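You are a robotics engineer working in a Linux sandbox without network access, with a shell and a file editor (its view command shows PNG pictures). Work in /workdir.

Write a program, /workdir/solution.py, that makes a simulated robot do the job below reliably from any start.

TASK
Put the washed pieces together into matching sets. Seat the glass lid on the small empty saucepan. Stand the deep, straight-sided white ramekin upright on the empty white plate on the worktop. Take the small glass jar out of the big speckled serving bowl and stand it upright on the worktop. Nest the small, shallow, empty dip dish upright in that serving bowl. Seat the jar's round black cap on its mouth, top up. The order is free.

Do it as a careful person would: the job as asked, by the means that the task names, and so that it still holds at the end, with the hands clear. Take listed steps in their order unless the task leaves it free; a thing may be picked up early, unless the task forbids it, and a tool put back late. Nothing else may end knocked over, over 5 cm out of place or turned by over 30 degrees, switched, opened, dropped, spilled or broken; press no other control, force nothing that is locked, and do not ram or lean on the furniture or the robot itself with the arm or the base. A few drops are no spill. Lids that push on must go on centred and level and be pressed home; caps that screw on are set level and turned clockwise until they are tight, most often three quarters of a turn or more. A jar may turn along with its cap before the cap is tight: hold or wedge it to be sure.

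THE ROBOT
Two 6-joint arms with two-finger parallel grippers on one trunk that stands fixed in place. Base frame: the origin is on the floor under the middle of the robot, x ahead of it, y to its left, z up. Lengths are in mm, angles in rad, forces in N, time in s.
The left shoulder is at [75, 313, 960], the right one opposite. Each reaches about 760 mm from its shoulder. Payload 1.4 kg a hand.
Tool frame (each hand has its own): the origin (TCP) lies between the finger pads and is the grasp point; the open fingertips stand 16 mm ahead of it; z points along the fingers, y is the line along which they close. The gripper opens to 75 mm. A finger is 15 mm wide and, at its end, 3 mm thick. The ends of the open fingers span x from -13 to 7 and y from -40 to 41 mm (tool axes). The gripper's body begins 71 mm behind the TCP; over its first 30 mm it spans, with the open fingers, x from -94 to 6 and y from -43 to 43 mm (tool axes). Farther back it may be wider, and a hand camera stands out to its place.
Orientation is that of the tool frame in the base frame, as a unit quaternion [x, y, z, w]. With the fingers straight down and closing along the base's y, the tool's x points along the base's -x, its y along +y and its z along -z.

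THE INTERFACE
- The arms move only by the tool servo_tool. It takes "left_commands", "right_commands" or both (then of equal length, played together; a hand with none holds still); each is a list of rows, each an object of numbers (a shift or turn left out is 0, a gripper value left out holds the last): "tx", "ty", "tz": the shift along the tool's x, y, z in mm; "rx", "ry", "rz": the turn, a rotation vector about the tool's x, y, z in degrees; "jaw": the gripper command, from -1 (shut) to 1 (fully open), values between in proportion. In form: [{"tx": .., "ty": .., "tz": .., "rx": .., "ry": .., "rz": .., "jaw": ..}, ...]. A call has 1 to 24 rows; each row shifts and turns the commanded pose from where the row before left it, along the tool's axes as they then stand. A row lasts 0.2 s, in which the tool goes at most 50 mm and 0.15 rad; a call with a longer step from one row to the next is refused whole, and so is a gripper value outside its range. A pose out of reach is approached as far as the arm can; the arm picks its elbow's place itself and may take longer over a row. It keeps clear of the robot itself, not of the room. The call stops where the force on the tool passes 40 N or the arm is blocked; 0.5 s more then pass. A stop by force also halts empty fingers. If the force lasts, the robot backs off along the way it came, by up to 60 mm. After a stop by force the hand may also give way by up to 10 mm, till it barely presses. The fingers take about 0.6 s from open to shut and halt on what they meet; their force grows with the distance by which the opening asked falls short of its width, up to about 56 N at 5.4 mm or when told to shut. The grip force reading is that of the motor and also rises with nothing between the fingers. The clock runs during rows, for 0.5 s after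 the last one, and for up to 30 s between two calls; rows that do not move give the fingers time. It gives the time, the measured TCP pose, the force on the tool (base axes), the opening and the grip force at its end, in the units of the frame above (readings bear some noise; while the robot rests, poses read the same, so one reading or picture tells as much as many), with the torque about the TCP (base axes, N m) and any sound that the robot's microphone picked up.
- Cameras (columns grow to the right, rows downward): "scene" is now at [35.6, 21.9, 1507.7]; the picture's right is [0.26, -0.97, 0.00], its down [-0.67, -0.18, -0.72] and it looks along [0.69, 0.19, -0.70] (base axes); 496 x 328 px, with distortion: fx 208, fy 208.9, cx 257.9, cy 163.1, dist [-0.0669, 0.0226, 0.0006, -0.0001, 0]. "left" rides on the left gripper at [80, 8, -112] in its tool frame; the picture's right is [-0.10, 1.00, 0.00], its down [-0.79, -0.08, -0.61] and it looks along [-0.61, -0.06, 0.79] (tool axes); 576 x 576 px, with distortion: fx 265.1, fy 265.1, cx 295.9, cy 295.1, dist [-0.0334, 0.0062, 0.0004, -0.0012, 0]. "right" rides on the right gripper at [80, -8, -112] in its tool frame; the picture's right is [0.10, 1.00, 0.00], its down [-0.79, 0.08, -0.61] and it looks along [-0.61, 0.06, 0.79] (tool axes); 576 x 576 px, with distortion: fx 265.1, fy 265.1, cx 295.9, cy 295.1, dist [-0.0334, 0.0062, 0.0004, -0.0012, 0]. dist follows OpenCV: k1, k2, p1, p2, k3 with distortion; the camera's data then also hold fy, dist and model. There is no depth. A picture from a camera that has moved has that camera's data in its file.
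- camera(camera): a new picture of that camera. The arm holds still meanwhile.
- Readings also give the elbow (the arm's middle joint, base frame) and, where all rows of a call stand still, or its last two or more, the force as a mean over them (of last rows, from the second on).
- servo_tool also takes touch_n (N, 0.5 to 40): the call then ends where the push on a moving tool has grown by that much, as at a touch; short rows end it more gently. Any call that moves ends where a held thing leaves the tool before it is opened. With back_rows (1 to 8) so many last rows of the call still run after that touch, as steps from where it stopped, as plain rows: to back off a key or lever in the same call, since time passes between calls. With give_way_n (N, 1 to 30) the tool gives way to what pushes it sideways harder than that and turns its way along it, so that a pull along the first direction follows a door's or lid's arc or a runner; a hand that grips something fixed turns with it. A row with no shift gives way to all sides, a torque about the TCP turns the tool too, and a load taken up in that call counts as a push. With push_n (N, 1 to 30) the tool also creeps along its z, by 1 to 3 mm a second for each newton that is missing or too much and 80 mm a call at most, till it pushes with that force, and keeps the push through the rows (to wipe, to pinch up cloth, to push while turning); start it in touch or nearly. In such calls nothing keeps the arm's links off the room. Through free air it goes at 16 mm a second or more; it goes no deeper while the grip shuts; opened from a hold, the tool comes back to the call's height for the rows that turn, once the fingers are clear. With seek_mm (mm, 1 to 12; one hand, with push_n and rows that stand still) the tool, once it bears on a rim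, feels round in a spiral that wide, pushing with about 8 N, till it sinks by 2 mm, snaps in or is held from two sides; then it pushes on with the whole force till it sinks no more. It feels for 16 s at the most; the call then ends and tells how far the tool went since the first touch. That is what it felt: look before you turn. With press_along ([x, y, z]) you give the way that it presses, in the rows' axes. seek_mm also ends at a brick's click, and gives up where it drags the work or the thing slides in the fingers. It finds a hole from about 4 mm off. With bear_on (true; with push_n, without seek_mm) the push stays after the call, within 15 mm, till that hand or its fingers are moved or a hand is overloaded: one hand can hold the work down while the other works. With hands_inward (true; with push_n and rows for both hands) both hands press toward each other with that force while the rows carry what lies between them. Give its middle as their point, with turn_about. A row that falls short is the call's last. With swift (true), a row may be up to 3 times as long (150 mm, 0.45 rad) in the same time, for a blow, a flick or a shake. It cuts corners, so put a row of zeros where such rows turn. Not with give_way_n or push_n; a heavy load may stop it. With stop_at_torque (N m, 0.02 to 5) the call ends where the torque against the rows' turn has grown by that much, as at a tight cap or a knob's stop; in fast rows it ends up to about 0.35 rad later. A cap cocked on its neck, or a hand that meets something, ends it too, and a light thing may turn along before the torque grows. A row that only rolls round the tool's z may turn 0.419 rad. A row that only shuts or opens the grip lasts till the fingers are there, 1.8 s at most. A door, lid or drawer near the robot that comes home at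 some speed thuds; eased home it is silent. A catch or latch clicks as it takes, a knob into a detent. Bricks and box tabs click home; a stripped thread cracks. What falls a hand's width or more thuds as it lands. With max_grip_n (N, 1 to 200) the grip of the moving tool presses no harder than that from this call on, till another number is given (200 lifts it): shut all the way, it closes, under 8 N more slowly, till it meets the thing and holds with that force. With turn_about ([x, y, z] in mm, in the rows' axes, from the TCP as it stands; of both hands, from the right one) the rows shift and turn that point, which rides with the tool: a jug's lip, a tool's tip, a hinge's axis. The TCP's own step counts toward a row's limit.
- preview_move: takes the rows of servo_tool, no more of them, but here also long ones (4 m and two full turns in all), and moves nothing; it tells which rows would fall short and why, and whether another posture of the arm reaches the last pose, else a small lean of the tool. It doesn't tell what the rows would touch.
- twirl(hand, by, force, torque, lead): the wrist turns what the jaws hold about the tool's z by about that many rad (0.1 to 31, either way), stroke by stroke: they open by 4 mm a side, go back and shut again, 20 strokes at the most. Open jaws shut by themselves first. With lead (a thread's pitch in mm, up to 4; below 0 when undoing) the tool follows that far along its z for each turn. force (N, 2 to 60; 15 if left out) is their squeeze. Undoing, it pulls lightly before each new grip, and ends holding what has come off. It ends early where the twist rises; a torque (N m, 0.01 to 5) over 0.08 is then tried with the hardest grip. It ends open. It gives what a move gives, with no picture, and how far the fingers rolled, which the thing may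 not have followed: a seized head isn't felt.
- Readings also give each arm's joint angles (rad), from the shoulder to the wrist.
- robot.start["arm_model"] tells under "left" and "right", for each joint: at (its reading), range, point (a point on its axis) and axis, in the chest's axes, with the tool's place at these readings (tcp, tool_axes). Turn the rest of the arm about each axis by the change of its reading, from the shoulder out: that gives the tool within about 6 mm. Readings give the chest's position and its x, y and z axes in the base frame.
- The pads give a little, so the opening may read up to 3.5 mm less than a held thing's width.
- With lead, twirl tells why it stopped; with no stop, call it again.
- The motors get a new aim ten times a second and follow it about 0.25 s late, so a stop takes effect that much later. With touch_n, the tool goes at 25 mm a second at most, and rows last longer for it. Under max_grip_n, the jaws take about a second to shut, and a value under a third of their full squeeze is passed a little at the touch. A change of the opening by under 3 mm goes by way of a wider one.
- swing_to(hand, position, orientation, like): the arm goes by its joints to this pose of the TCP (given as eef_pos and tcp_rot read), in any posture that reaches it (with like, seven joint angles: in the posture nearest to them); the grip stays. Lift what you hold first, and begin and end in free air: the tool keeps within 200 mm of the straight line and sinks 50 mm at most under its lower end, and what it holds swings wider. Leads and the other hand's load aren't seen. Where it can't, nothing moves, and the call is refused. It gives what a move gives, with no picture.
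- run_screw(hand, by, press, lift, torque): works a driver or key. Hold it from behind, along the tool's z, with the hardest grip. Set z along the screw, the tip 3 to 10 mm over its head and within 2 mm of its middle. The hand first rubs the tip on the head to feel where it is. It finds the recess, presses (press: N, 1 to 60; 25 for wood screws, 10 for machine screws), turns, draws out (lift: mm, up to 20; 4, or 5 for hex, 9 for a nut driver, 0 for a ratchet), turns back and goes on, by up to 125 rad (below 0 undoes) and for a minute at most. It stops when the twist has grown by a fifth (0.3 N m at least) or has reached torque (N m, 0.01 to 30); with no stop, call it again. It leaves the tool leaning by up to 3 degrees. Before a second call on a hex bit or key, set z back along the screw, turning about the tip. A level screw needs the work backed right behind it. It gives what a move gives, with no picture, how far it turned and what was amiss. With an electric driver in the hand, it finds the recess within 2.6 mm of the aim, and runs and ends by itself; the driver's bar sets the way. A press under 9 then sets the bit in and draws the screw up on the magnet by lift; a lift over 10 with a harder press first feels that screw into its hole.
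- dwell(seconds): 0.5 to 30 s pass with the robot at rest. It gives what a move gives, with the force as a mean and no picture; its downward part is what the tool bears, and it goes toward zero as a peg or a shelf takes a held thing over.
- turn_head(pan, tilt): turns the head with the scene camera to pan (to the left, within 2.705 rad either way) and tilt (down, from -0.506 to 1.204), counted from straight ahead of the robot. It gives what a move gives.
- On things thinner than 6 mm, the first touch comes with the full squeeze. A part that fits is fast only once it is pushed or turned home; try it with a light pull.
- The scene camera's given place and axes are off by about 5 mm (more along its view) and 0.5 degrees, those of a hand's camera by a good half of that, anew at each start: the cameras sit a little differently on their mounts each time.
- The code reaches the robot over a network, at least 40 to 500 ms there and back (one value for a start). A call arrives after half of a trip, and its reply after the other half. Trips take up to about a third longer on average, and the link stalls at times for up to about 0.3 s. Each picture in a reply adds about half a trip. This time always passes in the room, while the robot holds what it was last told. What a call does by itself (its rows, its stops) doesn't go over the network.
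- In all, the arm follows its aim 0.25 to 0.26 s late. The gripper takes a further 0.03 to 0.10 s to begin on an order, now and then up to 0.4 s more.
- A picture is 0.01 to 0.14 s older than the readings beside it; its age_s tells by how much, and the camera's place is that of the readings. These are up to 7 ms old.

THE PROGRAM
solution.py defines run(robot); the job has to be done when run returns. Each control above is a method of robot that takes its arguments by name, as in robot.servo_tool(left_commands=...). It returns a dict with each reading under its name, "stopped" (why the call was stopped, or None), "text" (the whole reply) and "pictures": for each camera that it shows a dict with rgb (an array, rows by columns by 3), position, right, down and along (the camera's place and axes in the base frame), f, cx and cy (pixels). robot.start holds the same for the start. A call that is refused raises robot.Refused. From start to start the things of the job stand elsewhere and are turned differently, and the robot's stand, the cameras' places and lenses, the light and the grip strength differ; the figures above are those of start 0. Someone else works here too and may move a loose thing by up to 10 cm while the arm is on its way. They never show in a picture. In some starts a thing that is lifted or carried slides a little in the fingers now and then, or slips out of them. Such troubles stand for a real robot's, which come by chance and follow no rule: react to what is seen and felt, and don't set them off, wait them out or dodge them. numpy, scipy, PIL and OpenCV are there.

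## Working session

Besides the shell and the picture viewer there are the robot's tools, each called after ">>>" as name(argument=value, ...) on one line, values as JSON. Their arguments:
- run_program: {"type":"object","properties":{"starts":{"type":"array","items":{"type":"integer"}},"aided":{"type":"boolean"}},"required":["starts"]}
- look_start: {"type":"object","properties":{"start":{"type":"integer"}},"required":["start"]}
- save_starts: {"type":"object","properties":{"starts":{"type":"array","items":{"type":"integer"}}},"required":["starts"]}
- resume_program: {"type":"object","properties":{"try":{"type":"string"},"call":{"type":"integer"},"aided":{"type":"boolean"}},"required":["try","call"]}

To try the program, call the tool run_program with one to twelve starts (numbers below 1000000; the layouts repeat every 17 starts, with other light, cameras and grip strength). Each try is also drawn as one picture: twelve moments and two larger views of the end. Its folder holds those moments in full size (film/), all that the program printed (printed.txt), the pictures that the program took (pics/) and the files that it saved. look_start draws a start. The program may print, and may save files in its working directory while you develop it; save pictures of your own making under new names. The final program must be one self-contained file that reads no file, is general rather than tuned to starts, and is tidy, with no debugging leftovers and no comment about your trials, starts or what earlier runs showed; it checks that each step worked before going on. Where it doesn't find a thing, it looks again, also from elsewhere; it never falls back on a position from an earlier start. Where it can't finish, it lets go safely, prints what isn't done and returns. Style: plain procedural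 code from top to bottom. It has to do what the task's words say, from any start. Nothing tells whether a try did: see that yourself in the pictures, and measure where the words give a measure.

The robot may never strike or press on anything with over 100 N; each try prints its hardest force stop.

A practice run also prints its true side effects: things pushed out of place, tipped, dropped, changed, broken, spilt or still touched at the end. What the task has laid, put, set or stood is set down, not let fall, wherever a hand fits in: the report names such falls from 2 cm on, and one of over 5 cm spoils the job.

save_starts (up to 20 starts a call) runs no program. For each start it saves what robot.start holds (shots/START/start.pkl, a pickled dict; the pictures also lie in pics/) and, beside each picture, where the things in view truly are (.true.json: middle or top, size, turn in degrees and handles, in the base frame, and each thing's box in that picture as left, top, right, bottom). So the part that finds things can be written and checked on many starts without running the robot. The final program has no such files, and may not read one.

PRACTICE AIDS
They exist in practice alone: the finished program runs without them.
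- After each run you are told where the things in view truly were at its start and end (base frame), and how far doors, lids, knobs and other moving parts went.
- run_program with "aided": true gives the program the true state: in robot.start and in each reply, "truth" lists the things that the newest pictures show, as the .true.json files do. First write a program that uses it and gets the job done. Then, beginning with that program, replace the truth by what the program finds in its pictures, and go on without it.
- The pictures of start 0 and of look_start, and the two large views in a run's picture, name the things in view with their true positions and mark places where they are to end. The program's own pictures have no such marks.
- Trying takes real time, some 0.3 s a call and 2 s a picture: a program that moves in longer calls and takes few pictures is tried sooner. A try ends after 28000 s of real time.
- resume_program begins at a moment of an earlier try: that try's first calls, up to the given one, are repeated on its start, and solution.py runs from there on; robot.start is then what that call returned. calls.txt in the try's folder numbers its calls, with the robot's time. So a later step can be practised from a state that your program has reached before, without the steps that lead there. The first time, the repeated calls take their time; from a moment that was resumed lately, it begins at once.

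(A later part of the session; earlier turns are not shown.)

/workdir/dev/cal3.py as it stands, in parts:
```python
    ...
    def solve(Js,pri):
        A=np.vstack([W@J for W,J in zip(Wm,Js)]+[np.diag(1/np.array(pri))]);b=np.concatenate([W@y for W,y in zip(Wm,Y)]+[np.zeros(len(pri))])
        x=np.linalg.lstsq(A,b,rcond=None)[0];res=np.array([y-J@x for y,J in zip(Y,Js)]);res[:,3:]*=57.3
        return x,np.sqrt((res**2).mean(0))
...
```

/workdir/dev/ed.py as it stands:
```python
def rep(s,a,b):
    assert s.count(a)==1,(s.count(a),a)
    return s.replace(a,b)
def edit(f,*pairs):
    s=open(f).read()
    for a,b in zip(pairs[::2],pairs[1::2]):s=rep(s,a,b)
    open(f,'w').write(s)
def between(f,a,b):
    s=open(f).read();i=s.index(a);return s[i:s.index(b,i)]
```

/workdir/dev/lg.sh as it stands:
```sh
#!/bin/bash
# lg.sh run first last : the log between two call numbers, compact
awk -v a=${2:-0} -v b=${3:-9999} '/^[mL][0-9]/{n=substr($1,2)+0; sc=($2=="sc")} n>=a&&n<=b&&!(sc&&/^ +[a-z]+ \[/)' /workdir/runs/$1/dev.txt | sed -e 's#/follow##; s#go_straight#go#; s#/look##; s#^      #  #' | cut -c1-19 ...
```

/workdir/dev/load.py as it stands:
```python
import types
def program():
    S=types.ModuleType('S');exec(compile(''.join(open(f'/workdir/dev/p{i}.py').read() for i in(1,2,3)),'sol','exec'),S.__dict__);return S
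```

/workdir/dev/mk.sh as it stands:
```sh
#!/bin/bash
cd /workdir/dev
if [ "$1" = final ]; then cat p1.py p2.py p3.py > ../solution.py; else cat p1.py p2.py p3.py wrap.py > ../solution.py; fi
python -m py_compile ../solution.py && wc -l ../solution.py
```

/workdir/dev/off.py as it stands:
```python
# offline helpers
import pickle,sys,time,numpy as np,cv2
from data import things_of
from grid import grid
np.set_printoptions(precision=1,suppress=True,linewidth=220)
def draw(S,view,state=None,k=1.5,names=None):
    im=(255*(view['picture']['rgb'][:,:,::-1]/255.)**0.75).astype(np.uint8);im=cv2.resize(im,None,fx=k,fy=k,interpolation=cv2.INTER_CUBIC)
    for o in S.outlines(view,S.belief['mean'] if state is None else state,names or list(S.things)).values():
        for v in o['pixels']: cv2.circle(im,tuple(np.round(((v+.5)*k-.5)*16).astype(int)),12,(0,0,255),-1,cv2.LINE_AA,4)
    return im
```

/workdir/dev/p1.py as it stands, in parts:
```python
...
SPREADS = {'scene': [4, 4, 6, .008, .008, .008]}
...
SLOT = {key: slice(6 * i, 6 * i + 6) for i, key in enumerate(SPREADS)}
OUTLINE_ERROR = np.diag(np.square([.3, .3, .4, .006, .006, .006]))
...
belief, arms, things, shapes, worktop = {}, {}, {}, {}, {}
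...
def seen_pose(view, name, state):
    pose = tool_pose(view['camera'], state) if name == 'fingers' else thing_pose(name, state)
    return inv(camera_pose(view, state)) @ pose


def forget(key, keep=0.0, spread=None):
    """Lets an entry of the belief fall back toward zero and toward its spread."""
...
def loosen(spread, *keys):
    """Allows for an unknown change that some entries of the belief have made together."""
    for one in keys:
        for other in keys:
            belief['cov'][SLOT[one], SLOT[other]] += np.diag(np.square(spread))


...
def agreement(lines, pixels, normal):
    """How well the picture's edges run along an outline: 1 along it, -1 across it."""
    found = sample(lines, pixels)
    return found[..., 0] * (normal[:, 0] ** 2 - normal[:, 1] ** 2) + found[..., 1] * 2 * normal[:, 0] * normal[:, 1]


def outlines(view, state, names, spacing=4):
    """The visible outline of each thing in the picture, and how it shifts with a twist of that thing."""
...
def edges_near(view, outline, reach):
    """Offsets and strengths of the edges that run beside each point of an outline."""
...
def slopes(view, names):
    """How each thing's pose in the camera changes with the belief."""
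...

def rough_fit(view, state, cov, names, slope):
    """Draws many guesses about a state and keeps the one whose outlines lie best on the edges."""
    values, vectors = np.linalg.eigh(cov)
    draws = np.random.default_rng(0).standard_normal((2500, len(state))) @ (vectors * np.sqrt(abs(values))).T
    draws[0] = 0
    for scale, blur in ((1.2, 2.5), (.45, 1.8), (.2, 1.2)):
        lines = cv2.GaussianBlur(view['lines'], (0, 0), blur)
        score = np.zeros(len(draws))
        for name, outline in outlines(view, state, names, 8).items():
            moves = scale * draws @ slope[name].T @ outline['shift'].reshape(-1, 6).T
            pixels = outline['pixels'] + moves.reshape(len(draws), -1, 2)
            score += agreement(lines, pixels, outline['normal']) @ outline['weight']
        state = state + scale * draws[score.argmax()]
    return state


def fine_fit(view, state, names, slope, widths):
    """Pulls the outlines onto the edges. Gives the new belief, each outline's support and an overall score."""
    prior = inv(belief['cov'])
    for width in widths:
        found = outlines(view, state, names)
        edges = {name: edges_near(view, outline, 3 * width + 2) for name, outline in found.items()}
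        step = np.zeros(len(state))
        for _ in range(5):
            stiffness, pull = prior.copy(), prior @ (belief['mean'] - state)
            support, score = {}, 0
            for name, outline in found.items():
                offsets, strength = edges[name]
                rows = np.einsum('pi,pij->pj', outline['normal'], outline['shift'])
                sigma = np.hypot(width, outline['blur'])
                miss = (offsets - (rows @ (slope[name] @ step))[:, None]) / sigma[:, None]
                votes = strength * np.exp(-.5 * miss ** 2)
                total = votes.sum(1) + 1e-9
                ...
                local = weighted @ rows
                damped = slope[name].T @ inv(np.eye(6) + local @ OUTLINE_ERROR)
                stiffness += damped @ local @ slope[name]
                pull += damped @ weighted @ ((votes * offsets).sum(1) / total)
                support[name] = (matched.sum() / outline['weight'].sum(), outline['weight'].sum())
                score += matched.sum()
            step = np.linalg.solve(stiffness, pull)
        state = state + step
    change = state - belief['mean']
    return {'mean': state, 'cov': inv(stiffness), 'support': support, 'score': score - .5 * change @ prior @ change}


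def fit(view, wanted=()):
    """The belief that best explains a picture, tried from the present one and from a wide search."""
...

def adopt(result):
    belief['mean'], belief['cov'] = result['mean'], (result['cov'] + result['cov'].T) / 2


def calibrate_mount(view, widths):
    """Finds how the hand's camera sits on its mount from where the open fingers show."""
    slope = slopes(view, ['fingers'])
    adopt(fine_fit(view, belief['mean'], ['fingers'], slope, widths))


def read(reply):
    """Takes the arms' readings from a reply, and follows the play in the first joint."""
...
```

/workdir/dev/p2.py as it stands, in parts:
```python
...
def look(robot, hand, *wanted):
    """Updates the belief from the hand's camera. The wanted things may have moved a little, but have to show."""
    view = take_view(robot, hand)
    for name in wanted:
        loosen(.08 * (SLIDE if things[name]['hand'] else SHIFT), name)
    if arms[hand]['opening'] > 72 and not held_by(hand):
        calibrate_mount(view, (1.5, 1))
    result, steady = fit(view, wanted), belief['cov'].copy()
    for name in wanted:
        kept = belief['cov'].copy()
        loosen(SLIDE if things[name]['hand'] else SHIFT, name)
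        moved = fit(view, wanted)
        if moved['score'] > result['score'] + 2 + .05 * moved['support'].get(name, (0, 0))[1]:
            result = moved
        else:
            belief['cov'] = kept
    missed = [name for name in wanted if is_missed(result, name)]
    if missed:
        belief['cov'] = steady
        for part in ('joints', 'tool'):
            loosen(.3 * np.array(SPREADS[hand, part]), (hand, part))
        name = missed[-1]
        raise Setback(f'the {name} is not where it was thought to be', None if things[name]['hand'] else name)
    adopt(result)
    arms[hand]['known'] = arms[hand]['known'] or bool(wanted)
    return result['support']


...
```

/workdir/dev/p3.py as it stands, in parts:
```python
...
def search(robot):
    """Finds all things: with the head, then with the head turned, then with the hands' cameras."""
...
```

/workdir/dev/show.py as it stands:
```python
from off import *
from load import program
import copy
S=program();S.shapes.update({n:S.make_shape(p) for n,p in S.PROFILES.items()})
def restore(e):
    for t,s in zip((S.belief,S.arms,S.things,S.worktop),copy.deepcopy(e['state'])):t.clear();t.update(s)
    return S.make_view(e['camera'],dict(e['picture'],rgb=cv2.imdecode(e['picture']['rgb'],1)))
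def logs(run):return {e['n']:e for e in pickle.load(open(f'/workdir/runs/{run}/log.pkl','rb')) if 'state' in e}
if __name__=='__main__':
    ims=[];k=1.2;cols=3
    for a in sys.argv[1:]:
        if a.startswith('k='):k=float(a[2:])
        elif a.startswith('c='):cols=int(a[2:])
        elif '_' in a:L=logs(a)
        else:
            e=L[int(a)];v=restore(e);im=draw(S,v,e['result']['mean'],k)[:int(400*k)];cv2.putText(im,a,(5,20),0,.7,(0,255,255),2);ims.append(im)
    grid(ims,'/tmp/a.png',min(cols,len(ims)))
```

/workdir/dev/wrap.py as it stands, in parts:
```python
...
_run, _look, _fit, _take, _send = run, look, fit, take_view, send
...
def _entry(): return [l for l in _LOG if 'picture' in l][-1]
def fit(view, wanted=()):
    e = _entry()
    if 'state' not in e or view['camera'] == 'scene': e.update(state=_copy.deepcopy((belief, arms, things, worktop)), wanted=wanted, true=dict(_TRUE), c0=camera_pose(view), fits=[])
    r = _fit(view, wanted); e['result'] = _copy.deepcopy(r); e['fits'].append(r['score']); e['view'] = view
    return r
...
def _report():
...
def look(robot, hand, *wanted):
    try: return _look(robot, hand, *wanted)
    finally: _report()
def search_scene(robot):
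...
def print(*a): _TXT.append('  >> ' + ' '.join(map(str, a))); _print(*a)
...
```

View /tmp/a.png

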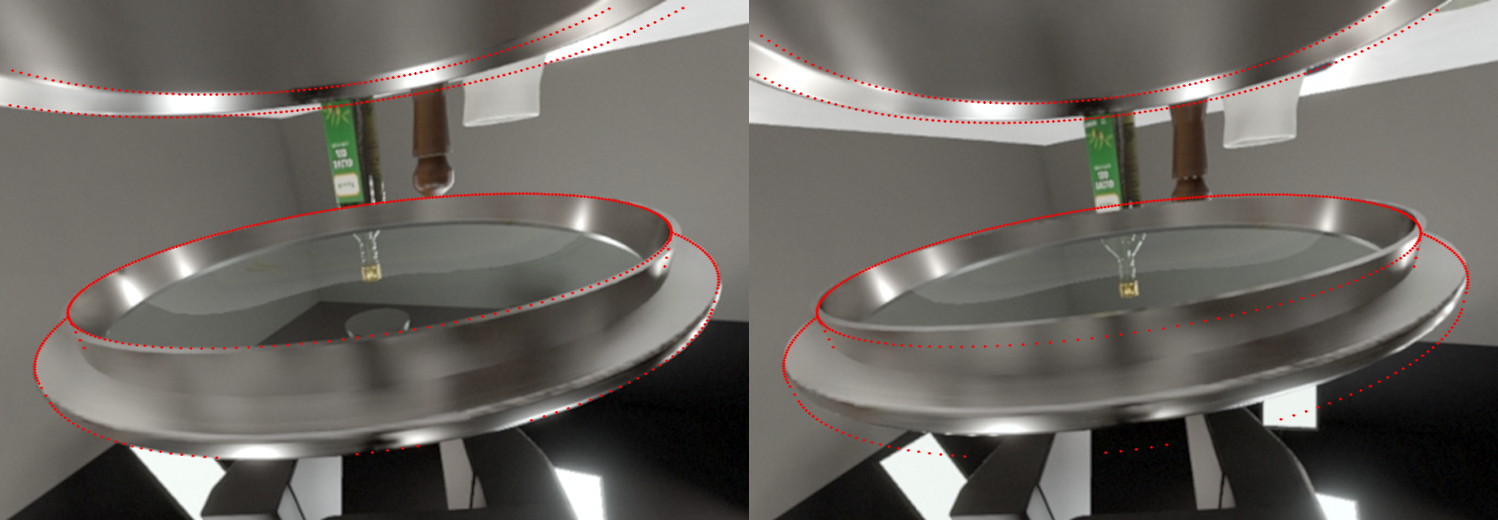

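```bash
cd /workdir/dev; export OMP_NUM_THREADS=1; cat > t12.py <<'E'
# recovery of a perturbed prior: python t12.py held|stand|arm part
from show import *
import collections
mode,part=sys.argv[1],int(sys.argv[2])
for a in sys.argv[3:]:exec(open(a).read(),S.__dict__)
rng=np.random.default_rng(part);res=collections.defaultdict(list);t0=time.time();cnt=0
for run in (['016_start10','015_start8'],['016_start0','016_start6'])[part]:
    for n,e in logs(run).items():
        w=e['wanted'];r0=e['result']
        if not w or e['camera']=='scene' or min(r0['support'].get(k,(0,0))[0] for k in w)<.58:continue
        name=w[0] if mode!='stand' else w[-1]
        if bool(e['state'][2][name]['hand'])!=(mode=='held'):continue
        if mode!='held' and n%2:continue
        v=restore(e);S.belief['mean']=r0['mean'].copy();S.belief['cov']=r0['cov'].copy()
        ref=S.fine_fit(v,r0['mean'],list(S.things),S.slopes(v,list(S.things)),(1.5,.9));P0=S.seen_pose(v,name,ref['mean']);h=e['camera']
        for k in range(2):
            S.belief['mean']=ref['mean'].copy();S.belief['cov']=r0['cov'].copy();S.forget((h,'flex'),.8)
            if mode=='held':S.belief['mean'][S.SLOT[name]]+=np.array([3,.5,3,.02,.1,.02])*rng.standard_normal(6)*(.4,1)[k];S.loosen(S.SLIDE,name)
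            elif mode=='stand':S.belief['mean'][S.SLOT[name]]+=S.SHIFT*rng.standard_normal(6)*(.6,1.3)[k];S.loosen(S.SHIFT,name)
            else:
                for p in('joints','tool'):
                    sp=np.array(S.SPREADS[h,p])*(.4,1)[k];S.belief['mean'][S.SLOT[h,p]]+=sp*rng.standard_normal(6);S.loosen(sp,(h,p))
            r=S.fit(v,w);d=np.linalg.inv(P0)@S.seen_pose(v,name,r['mean']);cnt+=1
            ok=np.linalg.norm(d[:3,3])<3 and d[2,2]>np.cos(.04)
            res[name].append(2 if ok else 1 if r['support'].get(name,(0,0))[0]<.4 else 0)
print(mode,part,{k:f"{v.count(2)} ok {v.count(1)} missed {v.count(0)} wrong" for k,v in res.items()},f'{(time.time()-t0)/cnt:.1f}s')
E
for m in held stand arm; do (python t12.py $m 0 & python t12.py $m 1; wait); done
```

```text
held 1 {'lid': '8 ok 1 missed 1 wrong', 'ramekin': '11 ok 1 missed 6 wrong', 'jar': '8 ok 0 missed 8 wrong', 'dish': '10 ok 1 missed 1 wrong', 'cap': '11 ok 0 missed 3 wrong'} 0.3s
held 0 {'lid': '8 ok 2 missed 4 wrong', 'ramekin': '15 ok 0 missed 7 wrong', 'jar': '13 ok 0 missed 5 wrong', 'dish': '14 ok 1 missed 1 wrong', 'cap': '11 ok 0 missed 3 wrong'} 0.3s
stand 1 {'lid': '4 ok 0 missed 0 wrong', 'ramekin': '6 ok 0 missed 0 wrong', 'plate': '10 ok 0 missed 0 wrong', 'jar': '16 ok 0 missed 0 wrong', 'dish': '6 ok 0 missed 0 wrong', 'bowl': '6 ok 0 missed 0 wrong', 'cap': '26 ok 1 missed 1 wrong', 'pan': '0 ok 1 missed 1 wrong'} 0.3s
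stand 0 {'lid': '7 ok 0 missed 1 wrong', 'pan': '4 ok 1 missed 1 wrong', 'ramekin': '8 ok 0 missed 0 wrong', 'plate': '7 ok 0 missed 1 wrong', 'jar': '17 ok 0 missed 3 wrong', 'dish': '8 ok 0 missed 0 wrong', 'bowl': '5 ok 0 missed 1 wrong', 'cap': '29 ok 1 missed 0 wrong'} 0.3s
arm 1 {'lid': '4 ok 0 missed 0 wrong', 'ramekin': '6 ok 0 missed 0 wrong', 'jar': '8 ok 0 missed 0 wrong', 'dish': '6 ok 0 missed 0 wrong', 'cap': '28 ok 0 missed 0 wrong'} 0.3s
arm 0 {'lid': '7 ok 1 missed 0 wrong', 'ramekin': '8 ok 0 missed 0 wrong', 'jar': '9 ok 0 missed 3 wrong', 'dish': '8 ok 0 missed 0 wrong', 'cap': '22 ok 0 missed 8 wrong'} 0.3s
```

```bash
cd /workdir/dev; export OMP_NUM_THREADS=1; python - <<'E'
from ed import *
edit('t12.py',"""            res[name].append(2 if ok else 1 if r['support'].get(name,(0,0))[0]<.4 else 0)
""","""            if not ok:
                g=S.fine_fit(v,ref['mean'],list(S.things),S.slopes(v,list(S.things)),(1.5,.9));d2=np.linalg.inv(P0)@S.seen_pose(v,name,g['mean'])
                good=np.linalg.norm(d2[:3,3])<3 and d2[2,2]>np.cos(.04)
                why='weak' if not good else 'search' if g['score']>r['score']+1 else 'score'
                if os.environ.get('V'):print(run[-2:],n,name,why,f"{r['score']-g['score']:.0f} {np.linalg.norm(d[:3,3]):.1f}mm {np.degrees(np.arccos(min(1,d[2,2]))):.1f}d",np.round(r['support'].get(name,(0,0)),2),np.round(g['support'][name],2))
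            res[name].append('ok' if ok else why)
""","""{k:f"{v.count(2)} ok {v.count(1)} missed {v.count(0)} wrong" for k,v in res.items()}""","""' | '.join(k+' '+' '.join(f'{c}{w[:2]}' for w,c in sorted(collections.Counter(v).items())) for k,v in res.items())""",
"import collections","import collections,os")
E
V=1 python t12.py held 0 & python t12.py held 1; wait
```

```text
held 1 lid 8ok 2se | ramekin 11ok 1sc 4se 2we | jar 8ok 5sc 2se 1we | dish 10ok 2se | cap 11ok 1sc 2we 0.4s
10 15 lid search -124 4.5mm 3.0d [  0.3 297.6] [  0.8 291.4]
10 18 lid search -82 8.4mm 4.5d [  0.5 273.5] [  0.7 291.3]
10 39 lid weak 22 16.3mm 2.9d [  0.8 132. ] [  0.6 122.2]
10 39 lid weak -33 13.4mm 8.8d [ 0.6 79.7] [  0.7 121.1]
10 63 lid search -124 7.9mm 6.9d [  0.3 288.2] [  0.8 282.7]
10 106 ramekin search -7 2.6mm 5.0d [  0.7 178.2] [  0.7 181.4]
10 170 ramekin search -38 1.3mm 2.4d [  0.7 117.1] [  0.7 176. ]
10 174 ramekin search -22 3.2mm 1.1d [  0.7 150.6] [  0.7 179.8]
10 174 ramekin search -10 3.4mm 1.1d [  0.7 172.5] [  0.7 180.4]
10 177 ramekin search -22 4.4mm 1.6d [  0.6 151.7] [  0.7 180.6]
10 177 ramekin search -23 1.9mm 2.6d [  0.6 152.8] [  0.7 180.7]
10 224 jar search -3 12.3mm 3.2d [  0.6 140. ] [  0.6 140.3]
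10 227 jar search -4 1.6mm 4.0d [  0.7 139.9] [  0.7 144.9]
10 229 jar search -7 3.5mm 1.6d [  0.6 140.3] [  0.6 144.9]
10 229 jar search -2 2.3mm 6.5d [  0.6 138.8] [  0.6 144.2]
10 232 jar search -3 1.0mm 2.8d [  0.6 140.4] [  0.6 144.8]
10 259 dish weak 1 1.5mm 2.8d [ 0.7 55.9] [ 0.7 53.2]
10 259 dish search -26 29.2mm 17.2d [  0.3 122.9] [ 0.7 55.6]
10 289 cap search -2 1.4mm 12.4d [ 0.8 27.7] [ 0.8 27.2]
t8 20 lid search -32 3.4mm 1.4d [  0.6 395.7] [  0.6 395.9]
t8 45 ramekin score 8 3.3mm 5.3d [  0.7 147.6] [  0.8 115.5]
t8 130 cap weak -1 5.0mm 8.4d [ 0.8 27.1] [ 0.8 27.5]
t8 136 cap search -14 18.5mm 3.9d [ 0.5 33. ] [ 0.8 26. ]
held 0 lid 8ok 4se 2we | ramekin 15ok 1sc 6se | jar 13ok 5se | dish 14ok 1se 1we | cap 11ok 2se 1we 0.4s
```

```bash
cd /workdir/dev; export OMP_NUM_THREADS=1; cat > v1.py <<'E'
import os
K,BASE,W,SPARSE,BLUR=[float(x) for x in os.environ.get('P','8,0,4,.6,3').split(',')]
def guesses(view, state, cov, names, slope, blur, count=1):
    values, vectors = np.linalg.eigh(cov)
    random = np.random.default_rng(0)
    draws = random.standard_normal((3000, len(state))) * np.sqrt(abs(values))
    draws[:1000] *= random.random((1000, len(state))) < SPARSE
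    draws[:500] *= .4
    draws[0] = 0
    draws = draws @ vectors.T
    lines = cv2.GaussianBlur(view['lines'], (0, 0), blur)
    score = np.zeros(len(draws))
    for name, outline in outlines(view, state, names, 8).items():
        moves = draws @ slope[name].T @ outline['shift'].reshape(-1, 6).T
        pixels = outline['pixels'] + moves.reshape(len(draws), -1, 2)
        score += agreement(lines, pixels, outline['normal']) @ outline['weight']
    return state + draws[np.argsort(-score)[:count]]


def fine_fit(view, state, names, slope, widths, known=belief):
    prior = inv(known['cov'])
    for width in widths:
        found = outlines(view, state, names)
        edges = {name: edges_near(view, outline, 3 * width + 2) for name, outline in found.items()}
        step = np.zeros(len(state))
        for _ in range(5):
            stiffness, pull = prior.copy(), prior @ (known['mean'] - state)
            support, score = {}, 0
            for name, outline in found.items():
                offsets, strength = edges[name]
                rows = np.einsum('pi,pij->pj', outline['normal'], outline['shift'])
                sigma = np.hypot(width, outline['blur'])
                miss = (offsets - (rows @ (slope[name] @ step))[:, None]) / sigma[:, None]
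                votes = strength * np.exp(-.5 * miss ** 2)
                total = votes.sum(1) + 1e-9
                matched = outline['weight'] * total / (total + .15)
                weighted = rows.T * .3 * matched / sigma ** 2
                local = weighted @ rows
                damped = slope[name].T @ inv(np.eye(6) + local @ OUTLINE_ERROR)
                stiffness += damped @ local @ slope[name]
                pull += damped @ weighted @ ((votes * offsets).sum(1) / total)
                support[name] = (matched.sum() / outline['weight'].sum(), outline['weight'].sum())
                score += matched.sum() - BASE * outline['weight'].sum()
            step = np.linalg.solve(stiffness, pull)
        state = state + step
    change = state - known['mean']
    return {'mean': state, 'cov': inv(stiffness), 'support': support, 'score': score - .5 * change @ prior @ change}

def best_fit(view, starts, names, slope, widths, known=belief):
    return max((fine_fit(view, start, names, slope, widths, known) for start in starts), key=lambda fitted: fitted['score'])

def fit(view, wanted=()):
    names = list(things)
    slope, state = slopes(view, names), belief['mean']
    for scale, blur in ((1.2, 2.5), (.45, 1.8), (.2, 1.2)):
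        state = guesses(view, state, scale ** 2 * belief['cov'], [n for n in names if not things[n]['hand']], slope, blur)[0]
    for name in wanted:
        slot = SLOT[name]
        own = {'mean': state.copy(), 'cov': 1e-10 * np.eye(len(state))}
        own['mean'][slot], own['cov'][slot, slot] = belief['mean'][slot], belief['cov'][slot, slot]
        starts = [state,*guesses(view, own['mean'], 1.4*own['cov'], [name], slope, BLUR, int(K))]
        state = best_fit(view, starts, [name], slope, (W, 2, 1.2) if W else (2.5,1.5,.9), own)['mean']
    return best_fit(view, (belief['mean'], state), names, slope, (2.5, 1.5, .9))
E
for P in 8,0,4,.6,3 8,.3,4,.6,3 8,.3,0,.6,3; do echo $P; export P; (python t12.py held 0 v1.py & python t12.py held 1 v1.py; wait); done
```

```text
8,0,4,.6,3
held 1 lid 10ok | ramekin 13ok 1sc 2se 2we | jar 9ok 4sc 2se 1we | dish 12ok | cap 11ok 1se 2we 0.7s
held 0 lid 13ok 1we | ramekin 15ok 1sc 6se | jar 14ok 4se | dish 14ok 1se 1we | cap 11ok 2se 1we 0.7s
8,.3,4,.6,3
held 1 lid 10ok | ramekin 15ok 1se 2we | jar 9ok 5sc 1se 1we | dish 12ok | cap 11ok 1sc 2we 0.8s
held 0 lid 13ok 1we | ramekin 15ok 7se | jar 14ok 1sc 3se | dish 14ok 1se 1we | cap 11ok 2se 1we 0.8s
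8,.3,0,.6,3
held 1 lid 10ok | ramekin 14ok 2se 2we | jar 10ok 4sc 1se 1we | dish 12ok | cap 11ok 1sc 2we 0.7s
held 0 lid 13ok 1we | ramekin 19ok 3se | jar 15ok 2sc 1se | dish 14ok 1se 1we | cap 11ok 2se 1we 0.7s
```

```bash
cd /workdir/dev; export OMP_NUM_THREADS=1; python - <<'E'
from ed import *
edit('v1.py',"""        starts = [state,*guesses(view, own['mean'], 1.4*own['cov'], [name], slope, BLUR, int(K))]
        state = best_fit(view, starts, [name], slope, (W, 2, 1.2) if W else (2.5,1.5,.9), own)['mean']
""","""        for about, scale, blur, widths in ((own['mean'], 1.2, BLUR, (3, 1.5, .9)), (None, W, 1.2, (1.5, .9))):
            starts = [state, *guesses(view, state if about is None else about, scale ** 2 * own['cov'], [name], slope, blur, int(K))]
            state = best_fit(view, starts, [name], slope, widths, own)['mean']
""","names, slope, (2.5, 1.5, .9))","names, slope, (2.5, 1.5, .9)) if 0 else max(fine_fit(view, belief['mean'], names, slope, (2.5, 1.5, .9)),fine_fit(view, state, names, slope, (1.8,1.2,.9)),key=lambda r:r['score'])")
E
for P in 8,.3,.4,.6,3 8,.15,.6,.6,2; do echo $P; export P; (V=$([ $P = 8,.3,.4,.6,3 ] && echo 1) python t12.py held 0 v1.py & python t12.py held 1 v1.py; wait); done
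```

```text
8,.3,.4,.6,3
held 1 lid 10ok | ramekin 16ok 2we | jar 11ok 4sc 1we | dish 12ok | cap 11ok 1sc 2we 0.8s
10 170 ramekin search -21 1.3mm 2.4d [  0.7 117.1] [  0.7 176. ]
10 174 ramekin search -13 3.2mm 1.1d [  0.7 150.6] [  0.7 179.8]
10 177 ramekin search -14 4.4mm 1.6d [  0.6 151.7] [  0.7 180.6]
10 177 ramekin search -14 1.9mm 2.6d [  0.6 152.8] [  0.7 180.7]
10 227 jar score -1 1.6mm 4.1d [  0.7 139.2] [  0.7 144.9]
10 232 jar search -2 1.0mm 2.4d [  0.6 140.5] [  0.6 144.8]
10 259 dish weak -1 2.1mm 3.6d [ 0.7 52.5] [ 0.7 53.2]
10 289 cap score 0 1.4mm 12.4d [ 0.8 27.8] [ 0.8 27.2]
t8 72 jar search -3 5.3mm 2.0d [  0.7 146.7] [  0.7 150.9]
t8 130 cap weak -1 4.9mm 8.2d [ 0.8 26.8] [ 0.8 27.5]
t8 136 cap search -22 8.3mm 9.7d [0 0] [ 0.8 26. ]
held 0 lid 14ok | ramekin 18ok 4se | jar 15ok 1sc 2se | dish 15ok 1we | cap 11ok 1sc 1se 1we 0.9s
8,.15,.6,.6,2
held 1 lid 10ok | ramekin 16ok 2we | jar 11ok 4sc 1we | dish 12ok | cap 11ok 1se 2we 0.9s
held 0 lid 12ok 2we | ramekin 16ok 1sc 5se | jar 17ok 1se | dish 15ok 1we | cap 11ok 1sc 1se 1we 0.9s
```

```bash
cd /workdir/dev; export OMP_NUM_THREADS=1; python - <<'E'
from ed import *
edit('p1.py',
between('p1.py',"def rough_fit(","    for width in widths:"),'''def guesses(view, state, cov, names, slope, blur):
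    """Many states drawn about one, sorted by how well their outlines lie on the edges."""
    values, vectors = np.linalg.eigh(cov)
    random = np.random.default_rng(0)
    draws = random.standard_normal((3000, len(state))) * np.sqrt(abs(values))
    draws[:1000] *= random.random((1000, len(state))) < .6
    draws[:500] *= .4
    draws[0] = 0
    draws = draws @ vectors.T
    lines = cv2.GaussianBlur(view['lines'], (0, 0), blur)
    score = np.zeros(len(draws))
    for name, outline in outlines(view, state, names, 8).items():
        moves = draws @ slope[name].T @ outline['shift'].reshape(-1, 6).T
        pixels = outline['pixels'] + moves.reshape(len(draws), -1, 2)
        score += agreement(lines, pixels, outline['normal']) @ outline['weight']
    return state + draws[np.argsort(-score)]


def fine_fit(view, known, state, names, slope, widths):
    """Pulls the outlines onto the edges. Gives the new belief, each outline's support and an overall score."""
    prior = inv(known['cov'])
''',
"prior @ (belief['mean'] - state)","prior @ (known['mean'] - state)",
"                score += matched.sum()\n","                score += matched.sum() - .15 * outline['weight'].sum()\n",
"    change = state - belief['mean']\n","    change = state - known['mean']\n",
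between('p1.py',"def fit(","def adopt("),'''def best_fit(fits):
    return max(fits, key=lambda result: result['score'])


def fit_alone(view, state, name, slope):
    """Searches widely for one thing's pose while all else stays as in a given state."""
    slot = SLOT[name]
    own = {'mean': state.copy(), 'cov': 1e-10 * np.eye(len(state))}
    own['mean'][slot], own['cov'][slot, slot] = belief['mean'][slot], belief['cov'][slot, slot]
    centre = own['mean']
    for scale, blur, widths in ((1.2, 2.5, (3, 1.5, .9)), (.5, 1.2, (1.5, .9))):
        starts = [state, *guesses(view, centre, scale ** 2 * own['cov'], [name], slope, blur)[:8]]
        centre = state = best_fit(fine_fit(view, own, start, [name], slope, widths) for start in starts)['mean']
    return state


def fit(view, loose=None):
    """The belief that best explains a picture, tried from the present one and from a wide search."""
    names, state = list(things), belief['mean']
    slope = slopes(view, names)
    standing = [name for name in names if not things[name]['hand']]
    for scale, blur in ((1.2, 2.5), (.45, 1.8), (.2, 1.2)):
        state = guesses(view, state, scale ** 2 * belief['cov'], standing, slope, blur)[0]
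    if loose:
        state = fit_alone(view, state, loose, slope)
    return best_fit(fine_fit(view, belief, start, names, slope, (width, 1.4, .9))
                    for start, width in ((belief['mean'], 2.5), (state, 2)))


''',
"fine_fit(view, belief['mean'], ['fingers'], slope, widths)","fine_fit(view, belief, belief['mean'], ['fingers'], slope, widths)")
edit('p2.py',"result, steady = fit(view, wanted), belief","result, steady = fit(view), belief","moved = fit(view, wanted)","moved = fit(view, name)")
edit('wrap.py',"def fit(view, wanted=()):\n    e = _entry()","_WANTED = [()]\ndef fit(view, loose=None):\n    e = _entry(); wanted = _WANTED[0]","r = _fit(view, wanted);","r = _fit(view, loose);",
"    try: return _look(robot, hand, *wanted)\n    finally: _report()","    _WANTED[0] = wanted\n    try: return _look(robot, hand, *wanted)\n    finally: _report(); _WANTED[0] = ()")
s=open('t12.py').read().replace("S.fine_fit(v,","S.fine_fit(v,S.belief,").replace("S.fit(v,w)","S.fit(v,name if mode!='arm' else None)");open('t12.py','w').write(s)
E
for m in held stand arm; do (python t12.py $m 0 & python t12.py $m 1; wait); done; ./mk.sh
```

```text
held 1 lid 10ok | ramekin 14ok 2se 2we | jar 11ok 4sc 1we | dish 12ok | cap 11ok 1se 2we 0.7s
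held 0 lid 12ok 2we | ramekin 16ok 1sc 5se | jar 17ok 1se | dish 15ok 1we | cap 11ok 1sc 1se 1we 0.7s
stand 1 lid 4ok | ramekin 6ok | plate 10ok | jar 16ok | dish 6ok | bowl 6ok | cap 26ok 2se | pan 2ok 0.7s
stand 0 lid 7ok 1se | pan 4ok 2sc | ramekin 8ok | plate 7ok 1sc | jar 19ok 1sc | dish 8ok | bowl 5ok 1se | cap 30ok 0.7s
arm 1 lid 4ok | ramekin 6ok | jar 8ok | dish 6ok | cap 27ok 1se 0.4s
arm 0 lid 7ok 1se | ramekin 8ok | jar 9ok 2sc 1se | dish 8ok | cap 24ok 4sc 2se 0.4s
1466 ../solution.py
```

>>> run_program(starts=[10,0,20,31], aided=true)

```text
start 10: the program ran to its end; ended at 972 s after 446 calls; force stops 0; side effects: pesto jar tipped; picture: runs/017_start10/film.png
truly, at the start (base frame, mm): small saucepan lid middle [471.0, 47.0, 929.0], turned 2.0 degrees; small saucepan middle [730.0, 111.0, 949.0], turned 90.0 degrees; ramekin middle [479.0, -251.0, 923.0], turned -98.0 degrees; side plate middle [680.0, -205.0, 910.0], turned -90.0 degrees; green pesto jar middle [680.0, -425.0, 950.0], turned -90.0 degrees; right worktop top [820.0, -185.0, 900.0], turned -90.0 degrees; dip dish middle [446.0, -481.0, 915.0], turned 179.0 degrees; serving bowl middle [680.0, -425.0, 942.0], turned -90.0 degrees; lid middle [500.0, -160.0, 906.0], turned -90.0 degrees; inset hob front knob middle [565.0, 238.0, 920.0], turned to 0.0 degrees (shut 0.0, open 240.0); top utensil chest drawer middle [642.0, -200.0, 779.0], slid to 0.0 (shut 0.0, open 475.0); inset hob rear knob middle [670.0, 238.0, 920.0], turned to 0.0 degrees (shut 0.0, open 240.0); right pan cupboard door middle [444.0, 338.0, 510.0], turned to 0.0 degrees (shut 0.0, open 108.0); second utensil chest drawer middle [642.0, -200.0, 635.0], slid to 0.0 (shut 0.0, open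 475.0); striped tea towel middle [642.0, 599.0, 915.0], its own corners [[844.0, 560.0, 913.0], [874.0, 535.0, 913.0], [568.0, 510.0, 913.0], [522.0, 496.0, 915.0]], 38% lying open
truly, at the end (base frame, mm): small saucepan lid middle [483.0, 43.0, 929.0], turned 26.0 degrees; small saucepan middle [730.0, 111.0, 949.0], turned 90.0 degrees; ramekin middle [681.0, -206.0, 929.0], turned -89.0 degrees; side plate middle [680.0, -205.0, 910.0], turned -90.0 degrees; green pesto jar middle [433.0, -277.0, 930.0], turned -89.0 degrees; right worktop top [820.0, -185.0, 900.0], turned -90.0 degrees; dip dish middle [673.0, -436.0, 922.0], turned -146.0 degrees; serving bowl middle [680.0, -425.0, 942.0], turned -90.0 degrees; lid middle [473.0, -277.0, 931.0], turned -90.0 degrees
truly, parts that move: inset hob front knob turns from 0 (shut) to 240 (open) degrees: 0 at the start, 0 to 0 on the way, 0 at the end; top utensil chest drawer slides from 0 (shut) to 475 (open) mm: 0 at the start, 0 to 0 on the way, 0 at the end; inset hob rear knob turns from 0 (shut) to 240 (open) degrees: 0 at the start, 0 to 0 on the way, 0 at the end; right pan cupboard door turns from 0 (shut) to 108 (open) degrees: 0 at the start, 0 to 0 on the way, 0 at the end; second utensil chest drawer slides from 0 (shut) to 475 (open) mm: 0 at the start, 0 to 0 on the way, 0 at the end; table hob rear knob turns from 0 (shut) to 240 (open) degrees: 0 at the start, 0 to 0 on the way, 0 at the end
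Setback: the left arm stopped: stopped in row 10 (left hand): the held thing left the tool; the commanded pose is now the measured one.
Setback: the lid is not where it was thought to be.
Setback: the pan is not where it was thought to be.
Setback: the lid is not where it was thought to be.
Setback: the right arm stopped: stopped in row 23 (right hand): the held thing left the tool; the commanded pose is now the measured one.
Setback: the jar is not where it was thought to be.
Setback on the way back: the right arm stopped: stopped in row 23 (right hand): the arm was blocked; the commanded pose is now the measured one.
Setback: the jar is not where it was thought to be.
Setback: no hand can bring the jar to its place.
Not done: lid, jar, cap, screwing.

start 0: the program ran to its end; ended at 1872 s after 892 calls; force stops 0; side effects: none; picture: runs/017_start0/film.png
truly, at the start (base frame, mm): small saucepan lid middle [478.0, 327.0, 929.0], turned -97.0 degrees; small saucepan middle [686.0, 412.0, 949.0], turned 90.0 degrees; ramekin middle [440.0, 50.0, 923.0], turned -90.0 degrees; side plate middle [630.0, 95.0, 910.0], turned -90.0 degrees; green pesto jar middle [630.0, -125.0, 950.0], turned -90.0 degrees; right worktop top [770.0, 115.0, 900.0], turned -90.0 degrees; dip dish middle [410.0, -134.0, 915.0], turned 104.0 degrees; serving bowl middle [630.0, -125.0, 942.0], turned -90.0 degrees; lid middle [450.0, 140.0, 906.0], turned -90.0 degrees; inset hob front knob middle [515.0, 538.0, 920.0], turned to 0.0 degrees (shut 0.0, open 240.0); hob isolator switch middle [600.0, -281.0, 720.0], turned to 90.0 degrees (shut 0.0, open 90.0); inset hob rear knob middle [620.0, 538.0, 920.0], turned to 0.0 degrees (shut 0.0, open 240.0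); right pan cupboard door middle [394.0, 638.0, 510.0], turned to 0.0 degrees (shut 0.0, open 108.0); striped tea towel middle [592.0, 899.0, 915.0], its own corners [[794.0, 860.0, 913.0], [824.0, 835.0, 913.0], [518.0, 810.0, 913.0], [472.0, 796.0, 915.0]], 38% lying open
truly, at the end (base frame, mm): small saucepan lid middle [472.0, 325.0, 929.0], turned -156.0 degrees; small saucepan middle [686.0, 412.0, 949.0], turned 90.0 degrees; ramekin middle [633.0, 93.0, 929.0], turned -112.0 degrees; side plate middle [630.0, 95.0, 910.0], turned -90.0 degrees; green pesto jar middle [402.0, 39.0, 943.0], turned -73.0 degrees; right worktop top [770.0, 115.0, 900.0], turned -90.0 degrees; dip dish middle [635.0, -124.0, 922.0], turned 80.0 degrees; serving bowl middle [630.0, -125.0, 942.0], turned -90.0 degrees; lid middle [402.0, 39.0, 983.0], turned -24.0 degrees; inset hob front knob middle [515.0, 538.0, 920.0], turned to 0.0 degrees (shut 0.0, open 240.0); inset hob rear knob middle [620.0, 538.0, 920.0], turned to 0.0 degrees (shut 0.0, open 240.0)
truly, parts that move: inset hob front knob turns from 0 (shut) to 240 (open) degrees: 0 at the start, 0 to 0 on the way, 0 at the end; hob isolator switch turns from 0 (shut) to 90 (open) degrees: 90 at the start, 90 to 90 on the way, 90 at the end; inset hob rear knob turns from 0 (shut) to 240 (open) degrees: 0 at the start, 0 to 0 on the way, 0 at the end; right pan cupboard door turns from 0 (shut) to 108 (open) degrees: 0 at the start, 0 to 0 on the way, 0 at the end; top utensil chest drawer slides from 0 (shut) to 475 (open) mm: 0 at the start, 0 to 0 on the way, 0 at the end; second utensil chest drawer slides from 0 (shut) to 475 (open) mm: 0 at the start, 0 to 0 on the way, 0 at the end
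Setback: the left arm stopped: stopped in row 8 (left hand): the held thing left the tool; the commanded pose is now the measured one.
Setback: the pan is not where it was thought to be.
Setback: the pan is not where it was thought to be.
Setback: the right arm stopped: stopped in row 10 (right hand): the held thing left the tool; the commanded pose is now the measured one.
Setback: the jar is not where it was thought to be.
Setback: the left arm stopped: stopped in row 18 (left hand): the held thing left the tool; the commanded pose is now the measured one.
Setback: the pan is not where it was thought to be.
Setback: the left arm stopped: stopped in row 18 (left hand): the held thing left the tool; the commanded pose is now the measured one.
Not done: lid, jar, cap, screwing.

start 20: the program ran to its end; ended at 647 s after 261 calls; force stops 0; side effects: none; picture: runs/017_start20/film.png
truly, at the start (base frame, mm): small saucepan lid middle [431.0, 70.0, 929.0], turned -169.0 degrees; small saucepan middle [679.0, 138.0, 949.0], turned 94.0 degrees; ramekin middle [399.0, -226.0, 923.0], turned -154.0 degrees; side plate middle [630.0, -155.0, 910.0], turned -90.0 degrees; green pesto jar middle [630.0, -375.0, 950.0], turned -90.0 degrees; right worktop top [770.0, -135.0, 900.0], turned -90.0 degrees; dip dish middle [453.0, -430.0, 915.0], turned 118.0 degrees; serving bowl middle [630.0, -375.0, 942.0], turned -90.0 degrees; lid middle [450.0, -110.0, 906.0], turned -90.0 degrees; inset hob front knob middle [515.0, 288.0, 920.0], turned to 0.0 degrees (shut 0.0, open 240.0); inset hob rear knob middle [620.0, 288.0, 920.0], turned to 0.0 degrees (shut 0.0, open 240.0); top utensil chest drawer middle [592.0, -150.0, 779.0], slid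 to 0.0 (shut 0.0, open 475.0); right pan cupboard door middle [394.0, 388.0, 510.0], turned to 0.0 degrees (shut 0.0, open 108.0); striped tea towel middle [592.0, 649.0, 915.0], its own corners [[794.0, 610.0, 913.0], [824.0, 585.0, 913.0], [518.0, 560.0, 913.0], [472.0, 546.0, 915.0]], 38% lying open; second utensil chest drawer middle [592.0, -150.0, 635.0], slid to 0.0 (shut 0.0, open 475.0)
truly, at the end (base frame, mm): small saucepan lid middle [682.0, 55.0, 1016.0], turned -159.0 degrees; small saucepan middle [678.0, 138.0, 949.0], turned 94.0 degrees; ramekin middle [631.0, -157.0, 929.0], turned -133.0 degrees; side plate middle [630.0, -155.0, 910.0], turned -90.0 degrees; green pesto jar middle [425.0, 19.0, 943.0], turned -46.0 degrees; right worktop top [770.0, -135.0, 900.0], turned -90.0 degrees; dip dish middle [638.0, -375.0, 922.0], turned 100.0 degrees; serving bowl middle [630.0, -375.0, 942.0], turned -90.0 degrees; lid middle [425.0, 19.0, 983.0], turned 10.0 degrees; striped tea towel middle [592.0, 649.0, 915.0], its own corners [[794.0, 610.0, 913.0], [824.0, 585.0, 913.0], [518.0, 560.0, 913.0], [472.0, 546.0, 915.0]], 38% lying open; inset hob front knob middle [515.0, 288.0, 920.0], turned to 0.0 degrees (shut 0.0, open 240.0)
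truly, parts that move: inset hob front knob turns from 0 (shut) to 240 (open) degrees: 0 at the start, 0 to 0 on the way, 0 at the end; inset hob rear knob turns from 0 (shut) to 240 (open) degrees: 0 at the start, 0 to 0 on the way, 0 at the end; top utensil chest drawer slides from 0 (shut) to 475 (open) mm: 0 at the start, 0 to 0 on the way, 0 at the end; right pan cupboard door turns from 0 (shut) to 108 (open) degrees: 0 at the start, 0 to 0 on the way, 0 at the end; second utensil chest drawer slides from 0 (shut) to 475 (open) mm: 0 at the start, 0 to 0 on the way, 0 at the end; table hob rear knob turns from 0 (shut) to 240 (open) degrees: 0 at the start, 0 to 0 on the way, 0 at the end
All pieces are in place and the cap is tight.

start 31: the program ran to its end; ended at 894 s after 418 calls; force stops 0; side effects: none; picture: runs/017_start31/film.png
truly, at the start (base frame, mm): small saucepan lid middle [435.0, 179.0, 929.0], turned 100.0 degrees; small saucepan middle [695.0, 261.0, 949.0], turned 90.0 degrees; ramekin middle [397.0, -102.0, 923.0], turned 176.0 degrees; side plate middle [630.0, -55.0, 910.0], turned -90.0 degrees; green pesto jar middle [630.0, -275.0, 950.0], turned -90.0 degrees; right worktop top [770.0, -35.0, 900.0], turned -90.0 degrees; dip dish middle [434.0, -234.0, 915.0], turned -154.0 degrees; serving bowl middle [630.0, -275.0, 942.0], turned -90.0 degrees; lid middle [450.0, -10.0, 906.0], turned -90.0 degrees; inset hob front knob middle [515.0, 388.0, 920.0], turned to 0.0 degrees (shut 0.0, open 240.0); inset hob rear knob middle [620.0, 388.0, 920.0], turned to 0.0 degrees (shut 0.0, open 240.0); top utensil chest drawer middle [592.0, -50.0, 779.0], slid to 0.0 (shut 0.0, open 475.0); right pan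 cupboard door middle [394.0, 488.0, 510.0], turned to 0.0 degrees (shut 0.0, open 108.0)
truly, at the end (base frame, mm): small saucepan lid middle [694.0, 179.0, 1015.0], turned 106.0 degrees; small saucepan middle [695.0, 261.0, 949.0], turned 90.0 degrees; ramekin middle [633.0, -55.0, 929.0], turned -173.0 degrees; side plate middle [630.0, -55.0, 910.0], turned -90.0 degrees; green pesto jar middle [384.0, -165.0, 943.0], turned -112.0 degrees; right worktop top [770.0, -35.0, 900.0], turned -90.0 degrees; dip dish middle [634.0, -262.0, 922.0], turned 170.0 degrees; serving bowl middle [630.0, -275.0, 942.0], turned -90.0 degrees; lid middle [384.0, -165.0, 983.0], turned -56.0 degrees; inset hob front knob middle [515.0, 388.0, 920.0], turned to 0.0 degrees (shut 0.0, open 240.0); striped tea towel middle [592.0, 749.0, 915.0], its own corners [[794.0, 710.0, 913.0], [824.0, 685.0, 913.0], [518.0, 660.0, 913.0], [472.0, 646.0, 915.0]], 38% lying open; inset hob rear knob middle [620.0, 388.0, 920.0], turned to 0.0 degrees (shut 0.0, open 240.0)
truly, parts that move: inset hob front knob turns from 0 (shut) to 240 (open) degrees: 0 at the start, 0 to 0 on the way, 0 at the end; inset hob rear knob turns from 0 (shut) to 240 (open) degrees: 0 at the start, 0 to 0 on the way, 0 at the end; top utensil chest drawer slides from 0 (shut) to 475 (open) mm: 0 at the start, 0 to 0 on the way, 0 at the end; right pan cupboard door turns from 0 (shut) to 108 (open) degrees: 0 at the start, 0 to 0 on the way, 0 at the end; second utensil chest drawer slides from 0 (shut) to 475 (open) mm: 0 at the start, 0 to 0 on the way, 0 at the end
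Setback: the right arm stopped: stopped in row 21 (right hand): the held thing left the tool; the commanded pose is now the measured one.
Setback: the right arm stopped: stopped in row 21 (right hand): the held thing left the tool; the commanded pose is now the measured one.
Setback: the right arm stopped: stopped in row 21 (right hand): the held thing left the tool; the commanded pose is now the measured one.
Setback: the right arm stopped: stopped in row 20 (right hand): the held thing left the tool; the commanded pose is now the measured one.
Not done: cap, screwing.
```

```bash
cd /workdir/dev; grep -n "tighten" ../runs/017_start31/dev.txt | head -1 | cut -c1-20; ./lg.sh 017_start31 0 9999 | awk '/tighten/{f=1} f' | grep -v -e travel -e settle -e 'release \[' | sed 's/tighten.//; s/gain [^|]*|//; s/stopped in row.*//' | cut -c1-150 | head -48
```

```text
198:m191 t384 l tigh
L193 le inspect/look d2/1.4 cap* 0.77/49  cap [417.8 -112.5 978.9] t0.2 err[-1.2 -0.5 -0.9] tt0 yaw -99.0 -65.0 z986.0
m195 t392 l straddle/go [414 -110 1014] short[-0.4 0.1 3.3] F[1 -0 2] o74.9/0 M-0.03
L197 le straddle/look d4/0.4 jar* 0.62/139  jar [416.3 -112.4 898.9] t0.2 err[-2.7 -0.6 -1.1] tt0 yaw -99.0 -65.0 z986.0
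m199 t399 l straddle/go [412 -111 926] short[-1.5 -0.3 -0.4] F[-0 2 4] o74.9/0 M-0.05
m200 t401 l pinch/set_fingers [411 -110 925] short[-1.5 -0.1 -0.9] F[-1 1 1] o59.1/59 M-0.04
L204 ri inspect/look d4/0.3 bow 0.28/15 cap* 0.68/50  cap [415.5 -110.4 979.5] t0.5 err[-3.4 0.6 -0.3] tt0 yaw -99.0 -65.0 z986.0
m206 t414 r straddle/go [416 -115 1019] short[0.3 1.0 0.4] F[5 0 2] o74.9/0 M0.05
L208 ri straddle/look d1/0.4 cap* 0.72/58  cap [415.3 -109.5 979.5] t0.2 err[-3.7 1.5 -0.3] tt0 yaw -99.0 -65.0 z986.0
m209 t419 r straddle/go [415 -115 991] short[0.0 0.1 -1.3] F[6 1 2] o74.9/0 M0.04
L211 ri straddle/look d0/0.1 cap* 0.70/61  cap [415.2 -109.3 979.4] t0.3 err[-3.8 1.8 -0.3] tt0 yaw -99.0 -65.0 z986.0
m212 t422 r go [415 -116 992] short[-0.4 -0.8 0.1] F[-0 0 -2] o74.9/0 M-0.03
m213 t424 r pinch/set_fingers [415 -116 993] short[-0.3 -0.8 0.6] F[-0 -0 -0] o49.5/59 M0.00
m214 t429 r turn_cap [410 -109 993] short[4.3 3.2 6.7] F[-0 -1 0] o49.5/59 M0.13
m216 t433 r release/set_fingers [410 -109 993] short[4.9 2.4 6.4] F[-0 0 -0] o74.6/0 M-0.02
m217 t437 r go [416 -116 990] short[1.2 -1.4 -2.0] F[-5 0 -2] o74.6/0 M-0.04
L219 ri look d1/0.1 cap* 0.71/63  cap [411.5 -112.3 978.5] t0.4 err[-3.5 2.8 -0.3] tt0 yaw -175.0 -66.0 z985.0
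m220 t441 r go [411 -117 991] short[-0.8 0.6 -0.6] F[4 1 1] o74.6/0 M-0.07
m221 t443 r pinch/set_fingers [411 -118 991] short[-0.1 -0.4 -0.2] F[3 2 1] o49.5/59 M-0.05
m222 t448 r turn_cap [407 -112 991] short[4.4 3.4 6.3] F[-2 -4 1] o49.5/59 M0.09
m224 t451 r release/set_fingers [407 -112 991] short[5.8 2.3 6.0] F[-1 0 -0] o74.9/0 M0.03
m225 t456 r go [411 -118 991] short[-0.1 -0.3 -0.5] F[-2 -0 -1] o74.9/0 M-0.08
L227 ri look d0/0.1 cap* 0.72/60  cap [410.3 -112.9 977.9] t0.5 err[-3.7 3.2 0.1] tt0 yaw 109.0 -66.0 z984.0
m228 t460 r go [412 -119 990] short[1.2 0.2 -0.8] F[8 3 4] o74.9/0 M-0.11
m229 t462 r pinch/set_fingers [411 -119 990] short[0.1 0.6 -0.8] F[1 1 -0] o49.2/59 M0.01
m230 t466 r turn_cap [406 -114 990] short[4.6 2.6 5.6] F[-3 -2 0] o49.2/59 M0.09
m232 t470 r release/set_fingers [407 -114 990] short[5.4 1.8 5.7] F[-1 -0 0] o74.9/0 M0.02
m233 t474 r go [411 -119 989] short[1.1 -0.5 -1.4] F[-4 -0 -3] o74.9/0 M0.00
L235 ri look d0/0.1 cap* 0.69/60  cap [410.3 -113.5 976.9] t0.7 err[-2.8 3.5 -0.8] tt0 yaw 34.0 -66.0 z984.0
m236 t478 r go [409 -120 990] short[-0.4 -0.9 -0.3] F[3 2 0] o74.9/0 M-0.05
m237 t480 r pinch/set_fingers [410 -121 989] short[0.5 -1.4 -1.0] F[2 3 -0] o49.2/59 M0.00
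m238 t485 r turn_cap [398 -122 991] short[-2.4 -4.8 8.1] F[3 -7 6] o49.2/59 M1.96
m240 t488 r release/set_fingers [403 -127 992] short[3.5 -11.9 9.0] F[1 -4 -0] o74.9/0 M0.24
m241 t492 r go [405 -114 989] short[-5.2 5.5 -1.1] F[-4 -0 -2] o74.9/0 M-0.04
L243 ri look d1/0.1 cap* 0.70/64  cap [407.9 -115.1 976.5] t0.7 err[-3.2 3.9 -0.3] tt1 yaw -21.0 -77.0 z983.0
m244 t496 r go [408 -122 987] short[0.7 -0.7 -2.1] F[4 2 1] o74.9/0 M-0.05
m245 t498 r pinch/set_fingers [408 -122 988] short[0.5 -0.7 -1.6] F[5 2 1] o49.5/59 M-0.03
  !! call 246 
m246 t503 r turn_cap [428 -115 1001] short[29.5 4.0 18.9] F[2 1 1] o0.0/42 M-0.07
  >> Setback: the right arm stopped: 
m249 t508 r recover/free_hand/release/set_fingers [423 -117 997] short[24.4 2.6 14.9] F[0 0 0] o74.9/0
m250 t510 r recover/free_hand/rise [422 -117 1037] short[-0.6 -1.3 -3.3] F[-4 -2 -4] o74.9/0
m254 t519 l recover/free_hand/release/set_fingers [396 -126 927] short[-16.3 -15.5 0.9] F[1 -1 2] o74.9/0
m255 t523 l recover/free_hand/rise [396 -125 1036] short[1.4 1.9 -3.8] F[-0 0 -2] o74.9/0
L258 sc search/search_scene/search_scene d1/0.0 bow 0.74/88 pla 0.73/33 pan 0.66/19 lid 0.65/92 ram 0.58/40 dis 0.69/31 jar 0.65/23 cap 0.80/13
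L261 ri move/find_grasp/inspect/look d2/0.6 jar* 0.56/80  jar [398.5 -126.7 900.0] t0.0 err[-3.5 3.3 0.0] tt0
L263 sc search/search_scene/search_scene d0/0.0 bow 0.73/88 pla 0.72/33 pan 0.66/19 lid 0.65/92 ram 0.59/40 dis 0.70/31 jar 0.64/24 cap 0.79/13
L266 ri move/find_grasp/inspect/look d1/0.2 cap* 0.73/48  cap [397.0 -127.5 979.8] t0.0 err[-5.0 2.5 3.0] tt0
L268 sc search/search_scene/search_scene d0/0.0 bow 0.73/88 pla 0.71/33 pan 0.66/19 lid 0.65/92 ram 0.59/40 dis 0.70/31 jar 0.63/23 cap 0.77/13
```

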